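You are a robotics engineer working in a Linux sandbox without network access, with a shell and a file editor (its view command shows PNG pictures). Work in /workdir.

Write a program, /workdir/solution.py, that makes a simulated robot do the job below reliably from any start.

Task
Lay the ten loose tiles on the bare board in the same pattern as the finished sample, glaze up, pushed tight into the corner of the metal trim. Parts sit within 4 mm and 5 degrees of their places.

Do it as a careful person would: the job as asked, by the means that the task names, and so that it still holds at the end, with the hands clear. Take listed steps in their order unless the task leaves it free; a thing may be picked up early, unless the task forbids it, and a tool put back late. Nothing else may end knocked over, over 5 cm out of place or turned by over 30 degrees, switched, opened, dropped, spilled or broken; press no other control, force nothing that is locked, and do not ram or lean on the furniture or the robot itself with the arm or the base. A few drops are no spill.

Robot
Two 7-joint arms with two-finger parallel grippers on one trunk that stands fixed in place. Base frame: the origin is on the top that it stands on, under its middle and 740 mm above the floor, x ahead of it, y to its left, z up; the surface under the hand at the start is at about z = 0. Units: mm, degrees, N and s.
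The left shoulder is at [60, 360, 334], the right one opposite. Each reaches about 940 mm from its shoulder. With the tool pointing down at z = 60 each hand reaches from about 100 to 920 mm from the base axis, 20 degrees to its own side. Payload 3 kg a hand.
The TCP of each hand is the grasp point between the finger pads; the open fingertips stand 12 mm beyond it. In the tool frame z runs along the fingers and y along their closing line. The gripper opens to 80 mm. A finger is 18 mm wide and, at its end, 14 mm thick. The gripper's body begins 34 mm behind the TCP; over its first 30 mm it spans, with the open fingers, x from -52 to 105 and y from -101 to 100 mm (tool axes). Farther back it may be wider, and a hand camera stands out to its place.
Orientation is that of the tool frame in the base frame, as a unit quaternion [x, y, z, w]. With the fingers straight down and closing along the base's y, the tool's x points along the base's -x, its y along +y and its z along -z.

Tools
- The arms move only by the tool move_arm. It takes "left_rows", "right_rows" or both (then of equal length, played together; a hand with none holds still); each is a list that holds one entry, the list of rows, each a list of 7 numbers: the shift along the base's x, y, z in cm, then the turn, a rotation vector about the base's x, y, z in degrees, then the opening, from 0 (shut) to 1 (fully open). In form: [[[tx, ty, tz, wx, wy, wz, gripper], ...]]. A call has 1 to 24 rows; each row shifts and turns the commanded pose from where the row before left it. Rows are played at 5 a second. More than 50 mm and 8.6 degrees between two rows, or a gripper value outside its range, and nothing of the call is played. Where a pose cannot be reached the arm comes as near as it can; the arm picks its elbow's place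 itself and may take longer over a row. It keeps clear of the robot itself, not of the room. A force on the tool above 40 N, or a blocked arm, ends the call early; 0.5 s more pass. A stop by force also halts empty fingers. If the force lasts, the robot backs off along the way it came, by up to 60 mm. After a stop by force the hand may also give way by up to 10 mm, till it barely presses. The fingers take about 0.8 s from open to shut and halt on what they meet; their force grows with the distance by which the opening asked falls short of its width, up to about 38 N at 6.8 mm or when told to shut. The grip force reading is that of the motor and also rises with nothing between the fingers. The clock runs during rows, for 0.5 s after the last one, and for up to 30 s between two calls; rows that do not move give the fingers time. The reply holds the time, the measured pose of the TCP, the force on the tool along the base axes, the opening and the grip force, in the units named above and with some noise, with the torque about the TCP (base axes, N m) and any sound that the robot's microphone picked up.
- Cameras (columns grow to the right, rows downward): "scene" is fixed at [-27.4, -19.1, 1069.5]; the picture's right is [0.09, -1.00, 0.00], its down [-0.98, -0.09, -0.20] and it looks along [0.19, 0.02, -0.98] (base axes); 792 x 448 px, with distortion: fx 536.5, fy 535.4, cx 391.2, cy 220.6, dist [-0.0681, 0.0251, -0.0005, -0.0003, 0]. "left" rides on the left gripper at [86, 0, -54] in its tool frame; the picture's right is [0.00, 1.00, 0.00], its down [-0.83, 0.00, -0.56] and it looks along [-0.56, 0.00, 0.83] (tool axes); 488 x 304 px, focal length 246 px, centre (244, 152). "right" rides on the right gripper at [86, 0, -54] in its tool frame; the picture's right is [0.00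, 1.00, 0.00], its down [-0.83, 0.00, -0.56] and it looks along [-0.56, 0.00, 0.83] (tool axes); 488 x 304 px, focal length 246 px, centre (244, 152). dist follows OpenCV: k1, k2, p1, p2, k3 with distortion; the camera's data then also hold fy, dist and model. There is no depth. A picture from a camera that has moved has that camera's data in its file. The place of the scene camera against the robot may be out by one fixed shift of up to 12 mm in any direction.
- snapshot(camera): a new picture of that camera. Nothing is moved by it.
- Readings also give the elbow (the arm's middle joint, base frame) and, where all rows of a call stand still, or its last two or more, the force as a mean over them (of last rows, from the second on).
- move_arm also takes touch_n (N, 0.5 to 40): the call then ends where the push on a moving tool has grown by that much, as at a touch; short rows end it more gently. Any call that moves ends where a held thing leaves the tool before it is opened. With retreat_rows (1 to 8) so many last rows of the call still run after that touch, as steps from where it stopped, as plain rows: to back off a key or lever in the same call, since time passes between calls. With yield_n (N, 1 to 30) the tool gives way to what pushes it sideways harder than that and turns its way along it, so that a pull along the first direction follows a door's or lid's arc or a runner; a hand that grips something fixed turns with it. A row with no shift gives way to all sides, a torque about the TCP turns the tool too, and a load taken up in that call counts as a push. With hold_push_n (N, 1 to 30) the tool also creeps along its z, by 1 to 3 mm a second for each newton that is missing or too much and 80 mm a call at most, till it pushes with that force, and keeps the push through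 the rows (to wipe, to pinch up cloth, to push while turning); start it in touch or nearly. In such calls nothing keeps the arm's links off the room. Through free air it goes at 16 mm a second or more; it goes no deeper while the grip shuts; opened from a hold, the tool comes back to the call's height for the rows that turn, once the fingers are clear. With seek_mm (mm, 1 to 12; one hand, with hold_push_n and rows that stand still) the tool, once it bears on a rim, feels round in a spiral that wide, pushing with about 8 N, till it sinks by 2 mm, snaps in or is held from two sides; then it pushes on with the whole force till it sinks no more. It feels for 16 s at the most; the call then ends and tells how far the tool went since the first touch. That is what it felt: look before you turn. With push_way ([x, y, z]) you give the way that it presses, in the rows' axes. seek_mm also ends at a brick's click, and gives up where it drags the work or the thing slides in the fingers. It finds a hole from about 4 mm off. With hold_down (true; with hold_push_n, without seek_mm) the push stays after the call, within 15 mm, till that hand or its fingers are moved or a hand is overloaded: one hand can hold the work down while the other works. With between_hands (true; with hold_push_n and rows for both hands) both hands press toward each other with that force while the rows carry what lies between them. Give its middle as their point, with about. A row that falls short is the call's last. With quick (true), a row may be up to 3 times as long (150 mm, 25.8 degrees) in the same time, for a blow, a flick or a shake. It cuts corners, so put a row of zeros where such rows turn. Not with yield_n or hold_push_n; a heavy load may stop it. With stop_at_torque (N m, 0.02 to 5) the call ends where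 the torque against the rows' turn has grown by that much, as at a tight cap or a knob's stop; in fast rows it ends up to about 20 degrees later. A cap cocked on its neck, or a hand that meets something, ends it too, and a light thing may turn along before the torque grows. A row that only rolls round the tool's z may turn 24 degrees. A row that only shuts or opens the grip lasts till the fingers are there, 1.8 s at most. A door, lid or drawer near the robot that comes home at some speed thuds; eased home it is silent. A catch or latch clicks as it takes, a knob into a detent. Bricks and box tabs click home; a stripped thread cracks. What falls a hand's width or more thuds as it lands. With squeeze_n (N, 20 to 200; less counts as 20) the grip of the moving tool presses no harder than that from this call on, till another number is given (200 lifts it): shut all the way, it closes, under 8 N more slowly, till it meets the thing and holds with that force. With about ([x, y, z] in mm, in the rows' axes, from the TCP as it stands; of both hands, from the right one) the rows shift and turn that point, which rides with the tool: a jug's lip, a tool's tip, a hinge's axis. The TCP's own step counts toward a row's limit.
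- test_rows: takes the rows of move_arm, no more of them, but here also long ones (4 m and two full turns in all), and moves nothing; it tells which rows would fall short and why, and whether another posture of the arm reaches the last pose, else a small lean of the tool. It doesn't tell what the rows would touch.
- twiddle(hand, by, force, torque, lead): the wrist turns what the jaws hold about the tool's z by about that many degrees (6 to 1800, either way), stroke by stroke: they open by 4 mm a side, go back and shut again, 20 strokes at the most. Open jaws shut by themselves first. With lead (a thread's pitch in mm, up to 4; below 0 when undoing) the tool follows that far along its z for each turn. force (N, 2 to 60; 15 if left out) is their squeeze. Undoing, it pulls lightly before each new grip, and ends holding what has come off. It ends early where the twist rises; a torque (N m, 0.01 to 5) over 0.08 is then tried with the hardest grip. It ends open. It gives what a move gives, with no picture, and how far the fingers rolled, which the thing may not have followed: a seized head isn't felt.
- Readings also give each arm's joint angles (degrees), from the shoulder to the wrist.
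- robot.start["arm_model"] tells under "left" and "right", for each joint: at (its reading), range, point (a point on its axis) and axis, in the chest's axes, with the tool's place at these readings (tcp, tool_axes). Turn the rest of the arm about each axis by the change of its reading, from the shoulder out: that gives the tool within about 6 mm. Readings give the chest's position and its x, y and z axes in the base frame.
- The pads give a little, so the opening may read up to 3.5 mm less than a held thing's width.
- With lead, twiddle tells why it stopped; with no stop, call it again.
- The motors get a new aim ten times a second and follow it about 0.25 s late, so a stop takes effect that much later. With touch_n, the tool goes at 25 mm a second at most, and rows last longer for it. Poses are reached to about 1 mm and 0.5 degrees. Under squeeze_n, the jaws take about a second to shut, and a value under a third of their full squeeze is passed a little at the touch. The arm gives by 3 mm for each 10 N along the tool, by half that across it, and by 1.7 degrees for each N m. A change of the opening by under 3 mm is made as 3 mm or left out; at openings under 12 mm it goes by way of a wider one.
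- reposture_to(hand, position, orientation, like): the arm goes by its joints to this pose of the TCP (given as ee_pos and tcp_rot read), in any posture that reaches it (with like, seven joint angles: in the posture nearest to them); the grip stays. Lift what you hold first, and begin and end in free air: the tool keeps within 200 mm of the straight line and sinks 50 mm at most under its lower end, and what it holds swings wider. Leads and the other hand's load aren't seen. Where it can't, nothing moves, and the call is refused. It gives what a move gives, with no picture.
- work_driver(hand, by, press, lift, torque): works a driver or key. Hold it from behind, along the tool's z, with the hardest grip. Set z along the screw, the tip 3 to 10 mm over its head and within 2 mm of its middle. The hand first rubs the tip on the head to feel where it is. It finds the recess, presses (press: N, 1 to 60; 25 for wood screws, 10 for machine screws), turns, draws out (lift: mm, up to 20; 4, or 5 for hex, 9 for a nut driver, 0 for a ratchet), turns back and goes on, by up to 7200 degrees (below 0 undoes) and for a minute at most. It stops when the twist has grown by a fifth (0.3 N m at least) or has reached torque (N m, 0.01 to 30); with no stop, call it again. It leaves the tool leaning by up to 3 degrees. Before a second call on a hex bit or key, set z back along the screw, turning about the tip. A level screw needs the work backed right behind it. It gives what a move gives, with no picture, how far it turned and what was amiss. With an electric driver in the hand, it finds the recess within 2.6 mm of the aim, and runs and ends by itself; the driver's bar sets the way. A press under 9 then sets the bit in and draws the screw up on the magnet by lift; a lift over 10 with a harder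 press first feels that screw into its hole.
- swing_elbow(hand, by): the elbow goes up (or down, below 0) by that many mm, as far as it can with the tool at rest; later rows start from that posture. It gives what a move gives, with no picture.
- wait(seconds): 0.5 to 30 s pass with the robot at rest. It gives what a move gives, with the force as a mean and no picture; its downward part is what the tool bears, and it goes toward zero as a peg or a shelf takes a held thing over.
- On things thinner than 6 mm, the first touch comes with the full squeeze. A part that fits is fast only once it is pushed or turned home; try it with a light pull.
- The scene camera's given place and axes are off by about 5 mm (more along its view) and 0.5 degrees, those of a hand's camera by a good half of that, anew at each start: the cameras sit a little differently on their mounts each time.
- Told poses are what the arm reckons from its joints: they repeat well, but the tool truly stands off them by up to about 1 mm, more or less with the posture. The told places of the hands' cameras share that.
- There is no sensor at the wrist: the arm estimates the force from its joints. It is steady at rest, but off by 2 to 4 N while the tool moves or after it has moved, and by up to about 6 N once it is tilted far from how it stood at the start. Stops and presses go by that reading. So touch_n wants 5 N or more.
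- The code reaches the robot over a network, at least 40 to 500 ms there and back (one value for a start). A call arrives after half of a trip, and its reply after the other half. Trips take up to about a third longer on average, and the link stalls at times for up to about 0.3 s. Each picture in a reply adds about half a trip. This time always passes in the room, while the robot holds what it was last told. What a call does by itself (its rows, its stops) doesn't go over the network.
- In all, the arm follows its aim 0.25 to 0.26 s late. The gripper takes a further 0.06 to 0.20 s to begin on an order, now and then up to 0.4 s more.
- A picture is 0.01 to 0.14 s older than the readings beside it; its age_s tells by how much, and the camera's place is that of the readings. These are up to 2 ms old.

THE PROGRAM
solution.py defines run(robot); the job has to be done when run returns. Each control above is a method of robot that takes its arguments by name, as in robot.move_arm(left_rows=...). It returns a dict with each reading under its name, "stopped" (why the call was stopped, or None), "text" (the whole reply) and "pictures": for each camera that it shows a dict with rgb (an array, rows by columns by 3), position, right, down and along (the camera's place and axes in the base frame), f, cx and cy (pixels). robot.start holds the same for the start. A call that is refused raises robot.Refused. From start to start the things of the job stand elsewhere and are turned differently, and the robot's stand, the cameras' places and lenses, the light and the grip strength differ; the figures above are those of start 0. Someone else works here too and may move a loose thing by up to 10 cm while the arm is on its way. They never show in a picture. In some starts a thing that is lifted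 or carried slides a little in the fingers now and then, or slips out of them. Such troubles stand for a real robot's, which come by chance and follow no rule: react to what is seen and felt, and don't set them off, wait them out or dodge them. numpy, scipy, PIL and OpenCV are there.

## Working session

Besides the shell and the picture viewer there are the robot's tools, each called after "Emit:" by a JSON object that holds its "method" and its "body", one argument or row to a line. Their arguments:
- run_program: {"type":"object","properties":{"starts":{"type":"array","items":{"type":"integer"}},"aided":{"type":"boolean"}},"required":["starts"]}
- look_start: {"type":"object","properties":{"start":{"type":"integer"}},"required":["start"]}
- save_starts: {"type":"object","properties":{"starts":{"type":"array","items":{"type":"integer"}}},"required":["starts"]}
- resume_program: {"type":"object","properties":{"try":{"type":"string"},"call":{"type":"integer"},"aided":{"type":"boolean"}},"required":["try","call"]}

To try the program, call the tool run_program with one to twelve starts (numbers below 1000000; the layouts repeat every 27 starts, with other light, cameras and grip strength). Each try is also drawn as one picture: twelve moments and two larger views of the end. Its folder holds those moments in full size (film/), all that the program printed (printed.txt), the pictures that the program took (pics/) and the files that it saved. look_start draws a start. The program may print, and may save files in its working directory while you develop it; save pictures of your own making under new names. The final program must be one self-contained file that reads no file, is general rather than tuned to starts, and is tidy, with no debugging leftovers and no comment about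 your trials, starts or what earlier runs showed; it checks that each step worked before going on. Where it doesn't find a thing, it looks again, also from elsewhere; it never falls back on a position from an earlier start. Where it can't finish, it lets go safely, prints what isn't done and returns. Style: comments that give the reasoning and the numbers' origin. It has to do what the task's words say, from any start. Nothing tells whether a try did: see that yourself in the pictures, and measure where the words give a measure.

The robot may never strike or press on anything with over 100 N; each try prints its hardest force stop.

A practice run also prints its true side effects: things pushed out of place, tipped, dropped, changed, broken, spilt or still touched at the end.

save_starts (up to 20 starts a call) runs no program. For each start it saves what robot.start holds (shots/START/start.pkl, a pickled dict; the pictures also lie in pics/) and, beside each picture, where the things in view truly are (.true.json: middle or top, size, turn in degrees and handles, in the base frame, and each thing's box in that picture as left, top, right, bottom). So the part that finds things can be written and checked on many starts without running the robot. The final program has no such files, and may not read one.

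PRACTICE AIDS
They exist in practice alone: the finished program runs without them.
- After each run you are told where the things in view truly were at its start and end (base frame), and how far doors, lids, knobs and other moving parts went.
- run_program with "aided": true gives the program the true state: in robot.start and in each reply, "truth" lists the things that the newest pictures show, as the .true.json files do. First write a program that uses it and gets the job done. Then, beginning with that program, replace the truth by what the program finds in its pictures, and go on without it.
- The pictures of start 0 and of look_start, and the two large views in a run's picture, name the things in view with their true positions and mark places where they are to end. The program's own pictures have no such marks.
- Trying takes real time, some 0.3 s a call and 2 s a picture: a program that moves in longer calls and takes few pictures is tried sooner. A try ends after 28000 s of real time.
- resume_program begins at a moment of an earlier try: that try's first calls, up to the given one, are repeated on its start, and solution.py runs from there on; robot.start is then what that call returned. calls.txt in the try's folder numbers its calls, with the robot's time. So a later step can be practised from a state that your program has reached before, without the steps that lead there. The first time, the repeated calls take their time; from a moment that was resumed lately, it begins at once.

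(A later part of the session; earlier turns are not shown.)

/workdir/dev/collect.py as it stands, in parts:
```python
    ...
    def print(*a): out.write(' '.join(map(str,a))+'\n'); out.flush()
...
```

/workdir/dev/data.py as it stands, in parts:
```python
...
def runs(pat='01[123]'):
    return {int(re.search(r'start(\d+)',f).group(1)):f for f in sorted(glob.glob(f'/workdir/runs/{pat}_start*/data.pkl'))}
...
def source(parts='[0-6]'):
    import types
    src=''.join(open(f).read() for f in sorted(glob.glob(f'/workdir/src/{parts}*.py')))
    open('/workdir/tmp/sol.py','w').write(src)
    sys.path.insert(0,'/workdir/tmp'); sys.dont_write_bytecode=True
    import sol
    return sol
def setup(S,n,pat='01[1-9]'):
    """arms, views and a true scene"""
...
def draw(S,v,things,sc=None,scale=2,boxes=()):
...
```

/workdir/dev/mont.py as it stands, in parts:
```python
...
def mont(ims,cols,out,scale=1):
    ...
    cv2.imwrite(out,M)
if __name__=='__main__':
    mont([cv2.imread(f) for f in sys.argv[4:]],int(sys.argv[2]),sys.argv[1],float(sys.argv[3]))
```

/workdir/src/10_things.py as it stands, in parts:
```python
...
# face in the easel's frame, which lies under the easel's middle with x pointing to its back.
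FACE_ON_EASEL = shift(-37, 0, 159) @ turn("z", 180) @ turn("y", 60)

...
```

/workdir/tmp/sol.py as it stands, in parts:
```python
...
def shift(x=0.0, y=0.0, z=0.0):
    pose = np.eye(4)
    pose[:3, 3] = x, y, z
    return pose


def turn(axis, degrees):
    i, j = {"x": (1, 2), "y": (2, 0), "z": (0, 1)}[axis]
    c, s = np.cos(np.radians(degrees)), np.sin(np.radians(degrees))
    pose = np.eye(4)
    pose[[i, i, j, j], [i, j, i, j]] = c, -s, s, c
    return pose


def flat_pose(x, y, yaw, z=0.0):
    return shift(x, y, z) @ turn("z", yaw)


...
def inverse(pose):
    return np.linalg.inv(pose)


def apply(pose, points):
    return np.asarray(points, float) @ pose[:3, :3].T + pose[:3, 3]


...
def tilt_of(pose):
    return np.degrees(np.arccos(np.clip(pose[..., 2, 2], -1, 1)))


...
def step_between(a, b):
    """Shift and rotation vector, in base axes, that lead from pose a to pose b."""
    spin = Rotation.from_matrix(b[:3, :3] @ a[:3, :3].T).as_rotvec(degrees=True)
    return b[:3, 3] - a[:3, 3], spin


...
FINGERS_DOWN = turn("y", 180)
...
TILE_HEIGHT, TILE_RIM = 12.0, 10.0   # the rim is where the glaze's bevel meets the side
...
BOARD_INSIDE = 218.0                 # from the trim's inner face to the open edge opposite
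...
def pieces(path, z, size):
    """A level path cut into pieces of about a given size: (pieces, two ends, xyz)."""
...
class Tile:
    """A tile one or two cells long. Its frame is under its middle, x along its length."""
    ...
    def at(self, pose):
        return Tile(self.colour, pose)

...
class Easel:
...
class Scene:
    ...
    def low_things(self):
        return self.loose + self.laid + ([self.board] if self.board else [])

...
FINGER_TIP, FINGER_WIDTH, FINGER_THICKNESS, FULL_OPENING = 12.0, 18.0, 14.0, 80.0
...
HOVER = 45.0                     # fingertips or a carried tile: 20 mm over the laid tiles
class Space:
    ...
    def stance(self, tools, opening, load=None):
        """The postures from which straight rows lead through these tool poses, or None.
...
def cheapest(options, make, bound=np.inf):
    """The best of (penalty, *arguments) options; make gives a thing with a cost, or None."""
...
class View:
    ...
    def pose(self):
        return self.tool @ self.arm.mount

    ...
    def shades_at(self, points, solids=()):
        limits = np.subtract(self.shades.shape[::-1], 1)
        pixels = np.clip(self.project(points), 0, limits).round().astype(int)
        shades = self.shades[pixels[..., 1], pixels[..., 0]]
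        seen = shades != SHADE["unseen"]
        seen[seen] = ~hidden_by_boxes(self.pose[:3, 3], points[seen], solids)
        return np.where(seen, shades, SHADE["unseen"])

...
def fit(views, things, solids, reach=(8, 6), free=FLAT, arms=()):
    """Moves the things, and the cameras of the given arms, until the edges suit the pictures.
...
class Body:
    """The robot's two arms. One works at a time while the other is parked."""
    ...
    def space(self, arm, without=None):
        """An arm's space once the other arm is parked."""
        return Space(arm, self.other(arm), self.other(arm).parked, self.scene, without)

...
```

View /workdir/tmp/a.png

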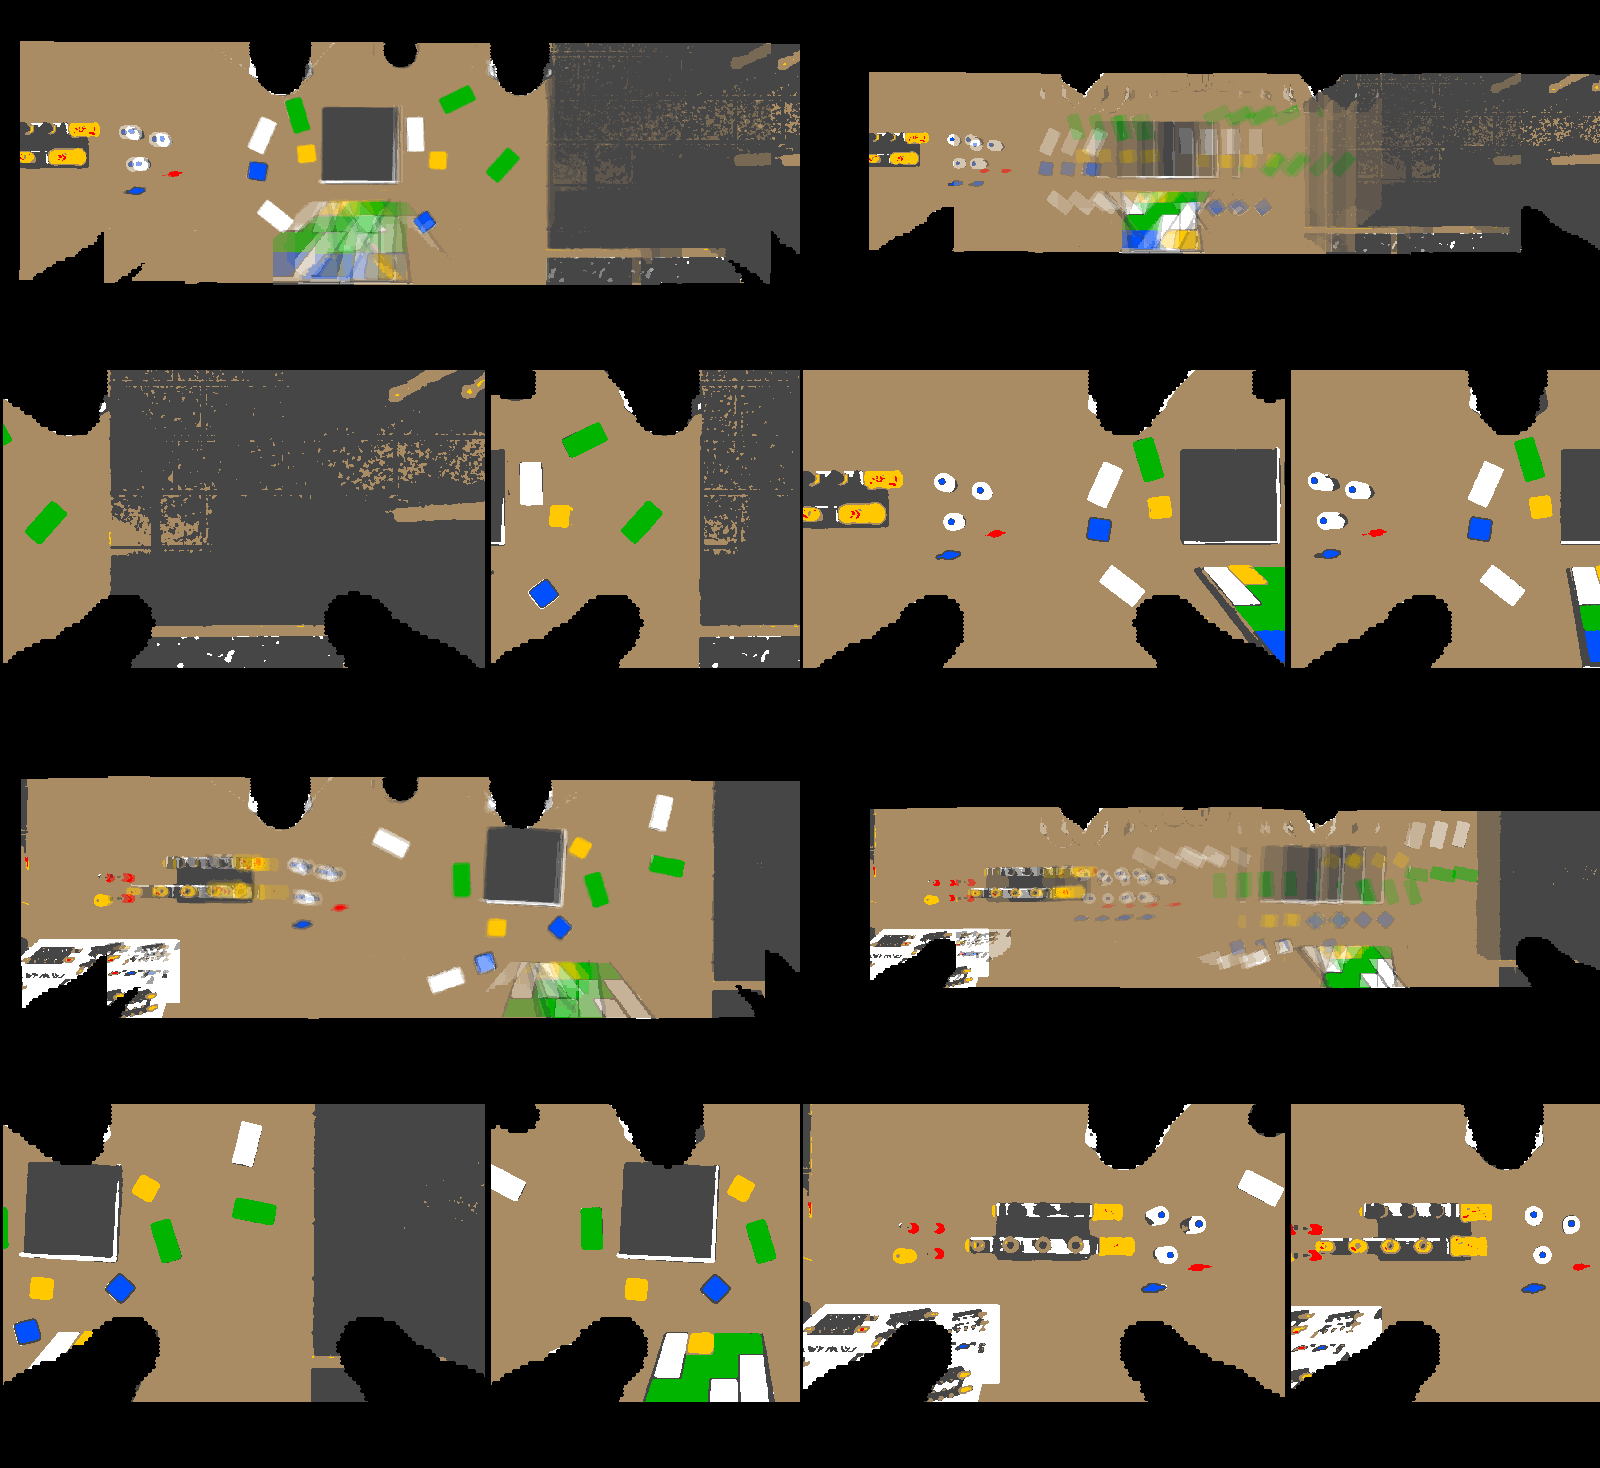

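```bash
cd /workdir && cat > tmp/t8.py <<'E'
import sys,time; sys.path.insert(0,'dev')
from data import *; from mont import mont
S=source('[0-5]')
import numpy as np, cv2, pickle
np.set_printoptions(precision=2,suppress=True,linewidth=170)
PAT=[('yellow',0,0,0),('white',.5,1,0),('blue',0,2,0),('blue',0,3,0),('white',1.5,0,0),('green',1,2.5,90),('green',2,1.5,90),('white',2.5,3,0),('green',3,.5,90),('yellow',3,2,0)]
tiles=[S.Tile(c,S.flat_pose((r-1.5)*52,(k-1.5)*52,y,-12)) for c,r,k,y in PAT]
class Face:
    def __init__(s,p): s.pose=p
    def edges(s): return np.vstack([S.apply(t.pose,S.pieces(t.outline,10,14)) for t in tiles])
    def solids(s): return []
class Trim(Face):
    def edges(s): return S.pieces([(-8,218),(-8,-8),(218,-8),(218,0),(0,0),(0,218)],0,20)
F=[];O=[];ims=[];ERR=[];TT=[]
for n in runs():
  for h in S.HANDS:
    d,arms,views,sc=setup(S,n); a=arms[h]; m0=a.mount
    sv=[v for v in views if v.arm is a and v.tag=='sample']
    V=[v for v in views if v.arm is a and v.tag!='sample']
    if not sv or sum(v.tag=='hover' for v in V)<2: continue
    ms=[m0]
    for tags in (['survey'],['survey','board'],['survey','board','hover']):
        S.fit([v for v in V if v.tag in tags],sc.low_things(),sc.solids,(8,4),arms=[a]); ms.append(a.mount)
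    ERR.append([np.r_[S.step_between(np.eye(4),S.inverse(ms[-1])@m)] for m in ms[:-1]])
    f=Face(sc.easel.pose@S.shift(8)@S.FACE_ON_EASEL); S.fit(sv,[f],list,(8,2),S.FREE); q=S.fit(sv,[f],list,(2,1),S.FREE)
    R=S.inverse(sc.easel.pose)@f.pose; F.append([*R[:3,3],S.tilt_of(R),q[0]])
    o=[]
    for t in tiles:
        u=t.at(f.pose@t.pose); u.edges=lambda t=t:S.pieces(t.outline,10,14); S.fit(sv,[u],list,(1,1)); o.append((S.inverse(f.pose)@u.pose-t.pose)[:2,3])
    O.append(o); tr=Trim(f.pose@S.shift(-104,-104)); S.fit(sv,[tr],list,(3,1)); TT.append((S.inverse(f.pose)@tr.pose)[:2,3])
print('face',np.median(F,0),np.std(F,0)); print(np.median(O,0).T); print('trim',np.median(TT,0),np.std(TT,0)); print('mount rms\n',np.sqrt(np.mean(np.square(ERR),0)),'\n',np.abs(ERR).max(0))
E
python3 tmp/t8.py
```

```text
face [-29.39  -0.14 156.32  60.02   0.9 ] [1.06 1.39 0.94 0.64 0.03]
[[ 0.4  -0.08  0.    0.11 -0.2   0.27 -0.01 -0.35 -0.25 -0.22]
 [ 0.21  0.13 -0.33 -0.49  0.24 -0.36  0.1   0.17 -0.53  1.54]]
trim [-103.83 -104.59] [0.7 1.7]
mount rms
 [[0.41 0.39 0.14 0.22 0.17 0.1 ]
 [0.17 0.31 0.14 0.18 0.08 0.05]
 [0.04 0.03 0.03 0.01 0.01 0.02]] 
 [[1.12 1.07 0.33 0.61 0.47 0.32]
 [0.47 0.88 0.32 0.5  0.22 0.19]
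 [0.13 0.08 0.12 0.03 0.03 0.08]]
```

```bash
cd /workdir && sed -i 's/shift(-37, 0, 159)/shift(-29.4, 0, 156.4)/' src/10_things.py && cat > tmp/t9.py <<'E'
import sys,time; sys.path.insert(0,'dev')
from data import *; from mont import mont
S=source('[0-5]')
import numpy as np, cv2, pickle
C=[]
for n in (0,109,110,112,113,116,117,118,122,123,126,132):
    d,arms,views,sc=setup(S,n)
    for v in views:
        e=S.apply(S.inverse(sc.easel.pose),v.pose[:3,3]); sg=np.sign(e[1])
        P=S.apply(sc.easel.pose,[(x,sg*115,z) for x,z in ((-95,10),(-80,50),(0,20),(60,20),(0,100),(30,150))])
        vis=(v.shades_at(P)!=7).sum()
        if abs(e[1])>170: C.append((vis+ (e[2]<400)*1.5-abs(e[0])/300,n,v,sc))
C.sort(key=lambda c:-c[0]); used=set(); ims=[]
for s,n,v,sc in C:
    if n in used: continue
    used.add(n); ims.append(draw(S,v,[],None,2,sc.easel.solids()))
mont(ims[:4],2,'tmp/a.png')
E
python3 tmp/t9.py
```

```text
(no output)
```

View /workdir/tmp/a.png

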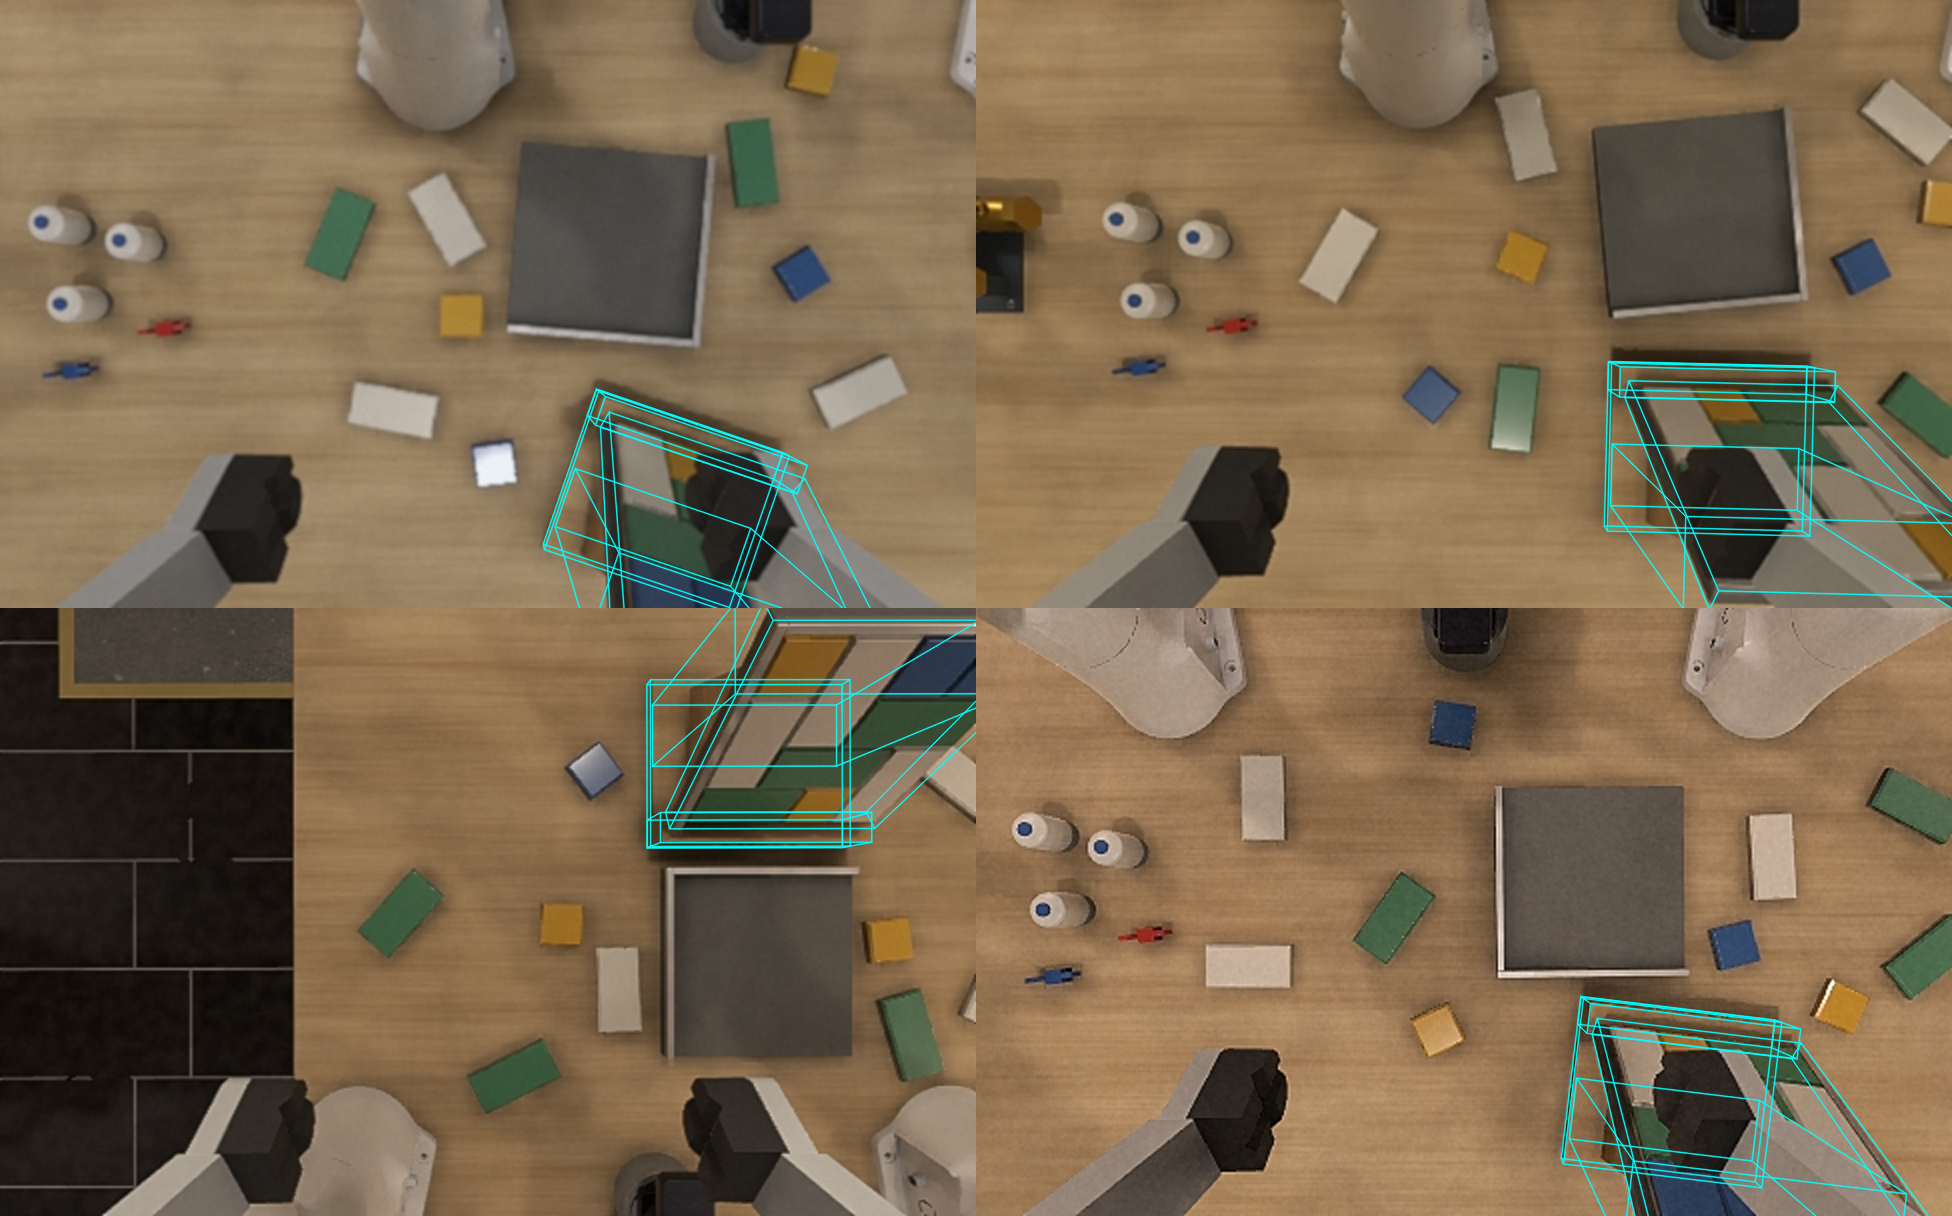

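```bash
cd /workdir && cat > src/55_ways.py <<'E'


# ---------------------------------------------------------------------------------------------
# Ways to grip, set down and push
# ---------------------------------------------------------------------------------------------

TIP_CLEARANCE = 2.0              # fingertips over the surface that a tile lies on
STAND_OFF = 5.0                  # the fingers come down this far from a face that they will push
PICK_OPENINGS = (70.0, 60.0)     # the second one is for a tile with close neighbours
RELEASE_OPENING = 59.0           # 4 mm of air beside each pad
FINGER_ROOM = 22.0               # beside a tile that is let go: that air, the finger, 4 mm more
# (penalty, degrees) of leaning the hand about its closing line, which gets it by tall things.
# Toward its camera's side (below 0) it can't lean far before the camera meets the work.
LEANS = [(0, 0), (1.2, 15), (1.2, -15), (2.5, 30), (4, 40)]


def fingertip_points(opening):
    """Points along the edges of the last 20 mm of both fingers."""
    ys = np.outer((1, -1), (opening / 2, opening / 2 + FINGER_THICKNESS)).ravel()
    half = FINGER_WIDTH / 2
    profile = ([(x, FINGER_TIP - back) for x in (-half, half) for back in range(21)]
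               + [(x, FINGER_TIP) for x in np.arange(1 - half, half)])
    return np.array([(x, y, z) for x, z in profile for y in ys])


def standing_hand(yaw, lean, opening):
    """The tool with its fingertips just over the floor, and their points below a tile's rim."""
    tool = turn("z", yaw) @ turn("y", lean) @ FINGERS_DOWN
    tool[2, 3] = TIP_CLEARANCE - apply(tool, fingertip_points(opening))[:, 2].min()
    points = apply(tool, fingertip_points(opening))
    return tool, points[points[:, 2] <= TILE_RIM]


def grips(tile):
    """(penalty, tool pose in the tile's frame) across its width: best upright and in the middle."""
    found = []
    for penalty, lean in LEANS:
        tool, points = standing_hand(0, lean, 0)
        for offset in (0, 12, -12) if tile.cells == 1 else (0, 18, -18, 36, -36):
            found.append((penalty + abs(offset) / 18, shift(offset - points[:, 0].mean()) @ tool))
    return found


def alike(tile):
    """The poses in which a tile looks as it does now."""
    return [tile.pose @ turn("z", yaw) for yaw in range(0, 360, tile.symmetry)]


def above(pose, rise=HOVER):
    return shift(z=rise) @ pose


def pick_stance(space, tile, grip):
    """Over a tile, and down round it."""
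    options = [(0.5 * index, pose @ grip, opening)
               for pose in alike(tile) for index, opening in enumerate(PICK_OPENINGS)]
    return cheapest(options, lambda tool, opening: space.stance([above(tool), tool], opening))


def put_stance(space, tile, grip):
    """Down with a held tile to where the given one lies, with room to open the fingers."""
    def make(pose):
        tools = [above(pose @ grip, HOVER - pose[2, 3]), pose @ grip]
        return space.stance(tools, RELEASE_OPENING, tile.at(inverse(grip)))

    return cheapest([(0, pose) for pose in alike(tile)], make)


def push_stance(space, face, distance, opening=0.0):
    """Down beside a face and along the x axis of its frame, which lies at its foot.

    Flat contact keeps the pushed thing from turning, so a finger's corner is the last resort.
    Open fingers have to touch with both tips.
    """
    def make(yaw, lean):
        tool, points = standing_hand(yaw, lean, opening)
        front = points[points[:, 0] > points[:, 0].max() - 0.1].mean(0)
        start, end = (face @ shift(way - front[0], -front[1]) @ tool for way in (-STAND_OFF, distance))
        return space.stance([above(start), start, end, above(end)], opening)

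    yaws = (0, 180) if opening else range(0, 360, 30)
    return cheapest([(penalty + (2.5 if yaw % 90 else 0.3 if yaw % 180 else 0), yaw, lean)
                     for yaw in yaws for penalty, lean in LEANS], make)


def back_face(tile, direction):
    """The frame, for push_stance, at which a tile is pushed through its middle in a direction."""
    way = tile.pose[:3, :2].T @ direction
    middle = flat_pose(*tile.pose[:2, 3], np.degrees(np.arctan2(direction[1], direction[0])), tile.pose[2, 3])
    return middle @ shift(-np.min(tile.half / (np.abs(way) + 1e-9)))


def landings(place):
    """(penalty, gaps) by which a tile may be set down short of its place, along the board's axes.

    Its middle has to be well on the board, or it would tip over the edge.
    """
    gaps = [pair for wide in (FINGER_ROOM, 40, 60, 90) for narrow in (5, FINGER_ROOM, 40, 60)
            for pair in ((wide, narrow), (narrow, wide))]
    return [((sum(pair) - FINGER_ROOM - 5) / 25, np.array(pair)) for pair in sorted(set(gaps))
            if (place.pose[:2, 3] + pair).max() < BOARD_INSIDE - 12]
E
cat > tmp/f1.py <<'E'
import sys,time; sys.path.insert(0,'dev')
from data import *; from cam import start
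S=source('[0-5]')
import numpy as np
PAT=[('yellow',25.5,25.5,0),('white',102.5,25.5,0),('white',51.5,76.5,0),('blue',25.5,127.5,0),('blue',25.5,178.5,0),('green',76.5,153.5,90),('green',128.5,102.5,90),('green',179.5,51.5,90),('yellow',179.5,128.5,0),('white',153.5,179.5,0)]
places=[S.Tile(c,S.flat_pose(x,y,w,12)) for c,x,y,w in PAT]
class R: pass
def world(n):
    d,arms,views,sc=setup(S,n); r=R(); r.start=d['start']; B=S.Body(r,sc)
    if sc.easel is None: sc.easel=S.Easel(S.flat_pose(*{13:(615,450,0),17:(615,530,0)}[n%27]))
    return sc,B
def pushes(B,tile,gaps,k):
    tot=0
    for ax in np.argsort(-gaps):
        dr=-B.scene.board.pose[:3,ax]
        st=S.cheapest([(0,a) for a in B.arms],lambda a:S.push_stance(B.space(a),S.back_face(tile,dr),gaps[ax]+2))
        if st is None: return None
        tot=max(tot,st.cost); tile=tile.at(S.shift(*dr*gaps[ax])@tile.pose)
    return tot
if __name__=='__main__':
  for n in sorted(runs(),key=lambda n:n%27)[int(sys.argv[1])::2]:
    if n==13: continue
    sc,B=world(n); t0=time.time(); s=f'{n%27:2d} pick'
    for t in sc.loose:
        sp={a:B.space(a,t) for a in B.arms}
        st=S.cheapest([(p,a,g) for p,g in S.grips(t) for a in B.arms],lambda a,g:S.pick_stance(sp[a],t,g)); s+=' %3.1f'%st.cost if st else ' X%s'%t.pose[:2,3].astype(int)
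    sc.loose=[]; s+=' | put/push'
    for k,p in enumerate(places):
        sp={a:B.space(a) for a in B.arms}
        def mk(gaps):
            t=p.at(sc.board.pose@S.shift(*gaps)@p.pose)
            pc=pushes(B,t,gaps,k)
            if pc is None: return None
            st=S.cheapest([(q,a,g) for q,g in S.grips(t) for a in B.arms],lambda a,g:S.put_stance(sp[a],t,g))
            if st: st.txt='%.0f/%.0f%s'%(st.cost,pc,'' if sum(gaps)<28 else '+'); st.cost+=pc
            return st
        st=S.cheapest(S.landings(p),mk); s+=' '+(st.txt if st else 'XXX'); sc.laid.append(p.at(sc.board.pose@p.pose))
    print(s,'%.0fs'%(time.time()-t0),flush=True)
E
export OMP_NUM_THREADS=1 OPENBLAS_NUM_THREADS=1; python3 tmp/f1.py 0 > tmp/o0 & sleep 2; python3 tmp/f1.py 1 > tmp/o1; wait; sort -n tmp/o0 tmp/o1
```

```text
 0 pick 0.0 0.5 4.0 1.4 1.3 0.1 2.8 0.0 0.0 0.0 | put/push 0/0 0/0 0/0 0/0 0/0 0/0 0/0 0/0 0/0 0/1 3s
 1 pick 2.0 1.8 3.5 2.4 0.0 0.0 2.0 0.1 0.0 2.4 | put/push 0/0 0/1 0/0 0/1 1/3 XXX XXX 2/5 XXX XXX 14s
 2 pick 0.2 0.0 0.0 0.1 0.0 1.5 2.6 0.1 0.0 2.0 | put/push 0/0 0/0 0/0 0/0 0/1 0/5 0/0 0/0 0/0 2/2+ 5s
 3 pick 0.6 0.0 2.0 0.0 0.0 1.9 2.9 0.1 0.0 1.6 | put/push 0/0 0/0 0/0 0/0 0/0 0/0 0/0 0/0 0/0 0/1 2s
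 4 pick 0.0 0.0 3.7 0.1 0.6 X[197 280] 1.0 3.3 0.0 1.4 | put/push 0/0 0/0 0/0 0/0 0/0 0/0 0/0 0/0 0/0 0/0 1s
 5 pick 5.7 1.6 0.0 1.5 0.0 0.0 0.9 0.0 0.0 0.0 | put/push 1/2 3/4 2/4 0/1+ 0/0 0/2+ 2/4+ XXX XXX XXX 47s
 6 pick 1.3 1.6 1.3 0.0 0.0 0.0 0.0 1.0 0.0 1.5 | put/push 0/0 0/0 0/0 0/0 1/3 1/4 0/2 0/0 0/1 XXX 9s
 7 pick 0.0 0.0 0.0 1.8 0.4 1.5 X[  82 -118] 1.0 0.1 5.4 | put/push 0/0 0/0 0/0 0/0 0/0 0/0 0/0 0/0 0/0 3/0 2s
 8 pick 0.0 5.9 2.0 0.0 0.1 2.4 0.0 0.0 0.7 2.4 | put/push 0/0 0/0 0/0 0/0 0/0 0/0 0/0+ 2/5+ 0/2 0/1 6s
 9 pick 0.0 0.0 8.5 0.0 0.0 0.2 0.4 0.3 0.0 0.5 | put/push 0/0 0/0 0/0 0/0 0/0 0/0 0/0 0/0 0/0 0/0 1s
10 pick 0.0 0.0 0.0 1.3 0.1 0.0 2.1 0.0 0.0 0.7 | put/push 1/2 3/5 1/3 0/1+ 0/0 0/0+ 1/5+ XXX XXX XXX 45s
11 pick 0.0 0.0 0.0 0.0 0.0 2.8 0.5 0.0 0.0 0.5 | put/push 0/0 0/0 0/0 0/0 0/0 0/0 1/0 2/2+ 0/2 0/1 6s
12 pick 0.0 0.0 2.3 0.0 2.7 1.8 0.0 0.0 0.0 0.0 | put/push 0/0 0/0 0/0 0/0 0/0 0/0 0/0 0/0 0/0 0/0 1s
13 pick 0.2 0.0 2.2 0.1 0.5 0.0 0.0 1.1 2.5 0.0 | put/push 2/3 4/5 3/5 0/2 0/0 2/2+ XXX XXX XXX XXX 38s
14 pick 0.0 3.0 0.0 0.5 3.1 0.1 0.0 0.0 0.2 2.5 | put/push 0/0 0/0+ 0/0 0/0 0/0 0/0 0/0 0/0 0/0 0/1 7s
15 pick 0.0 0.1 1.5 0.0 0.0 0.4 1.5 2.5 0.0 2.4 | put/push 0/0 0/0 0/0 0/0 0/0 0/0 0/0 0/1 0/0 0/2 3s
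16 pick 0.0 0.0 0.0 0.0 0.0 0.0 0.0 0.0 2.5 0.0 | put/push 1/1 1/2 1/2 1/2 1/2 2/3 3/4 3/4 3/6 XXX 62s
17 pick 0.0 1.5 3.5 0.0 0.0 1.0 0.5 0.0 0.0 0.0 | put/push 1/2 2/4 1/4 1/2 1/2 3/4 4/4 3/4 XXX XXX 69s
18 pick 0.4 0.0 2.4 0.0 0.0 0.9 2.6 0.5 2.0 0.0 | put/push 0/0 0/0 0/0 0/0 0/0 0/0 0/0 0/0 0/0 0/2 3s
19 pick 0.0 0.0 0.0 0.0 0.0 0.1 0.7 1.5 0.1 4.2 | put/push 0/0 0/0 0/0 0/1 1/2 1/7 0/5 0/0 0/2 XXX 13s
20 pick 0.0 0.0 0.0 0.0 0.0 2.1 0.0 0.0 0.9 X[ 210 -329] | put/push 0/0 0/0 0/0 0/0 0/0 0/0 0/0 0/1 0/1 0/2 5s
21 pick 0.0 0.0 7.3 0.0 0.1 0.0 0.3 0.0 1.4 0.0 | put/push 1/2 2/3 1/3 1/2 1/2 2/4 3/4 4/4 XXX XXX 65s
22 pick 0.0 2.8 3.0 0.0 0.0 0.3 0.0 0.0 2.7 0.0 | put/push 0/0 0/1+ 0/0 0/0 0/0 0/0 0/0 0/0 0/0 0/0 3s
23 pick 0.0 0.0 0.0 0.3 0.0 0.7 0.0 2.1 0.0 0.0 | put/push 1/2 3/4 2/4 0/1+ 0/0 0/2+ 2/4+ XXX XXX XXX 45s
24 pick 0.0 0.0 1.3 0.0 0.0 1.5 0.0 1.7 0.0 1.4 | put/push 0/0 0/0 0/0 0/0 0/1 0/2 0/0 0/0 0/2 2/7 9s
```

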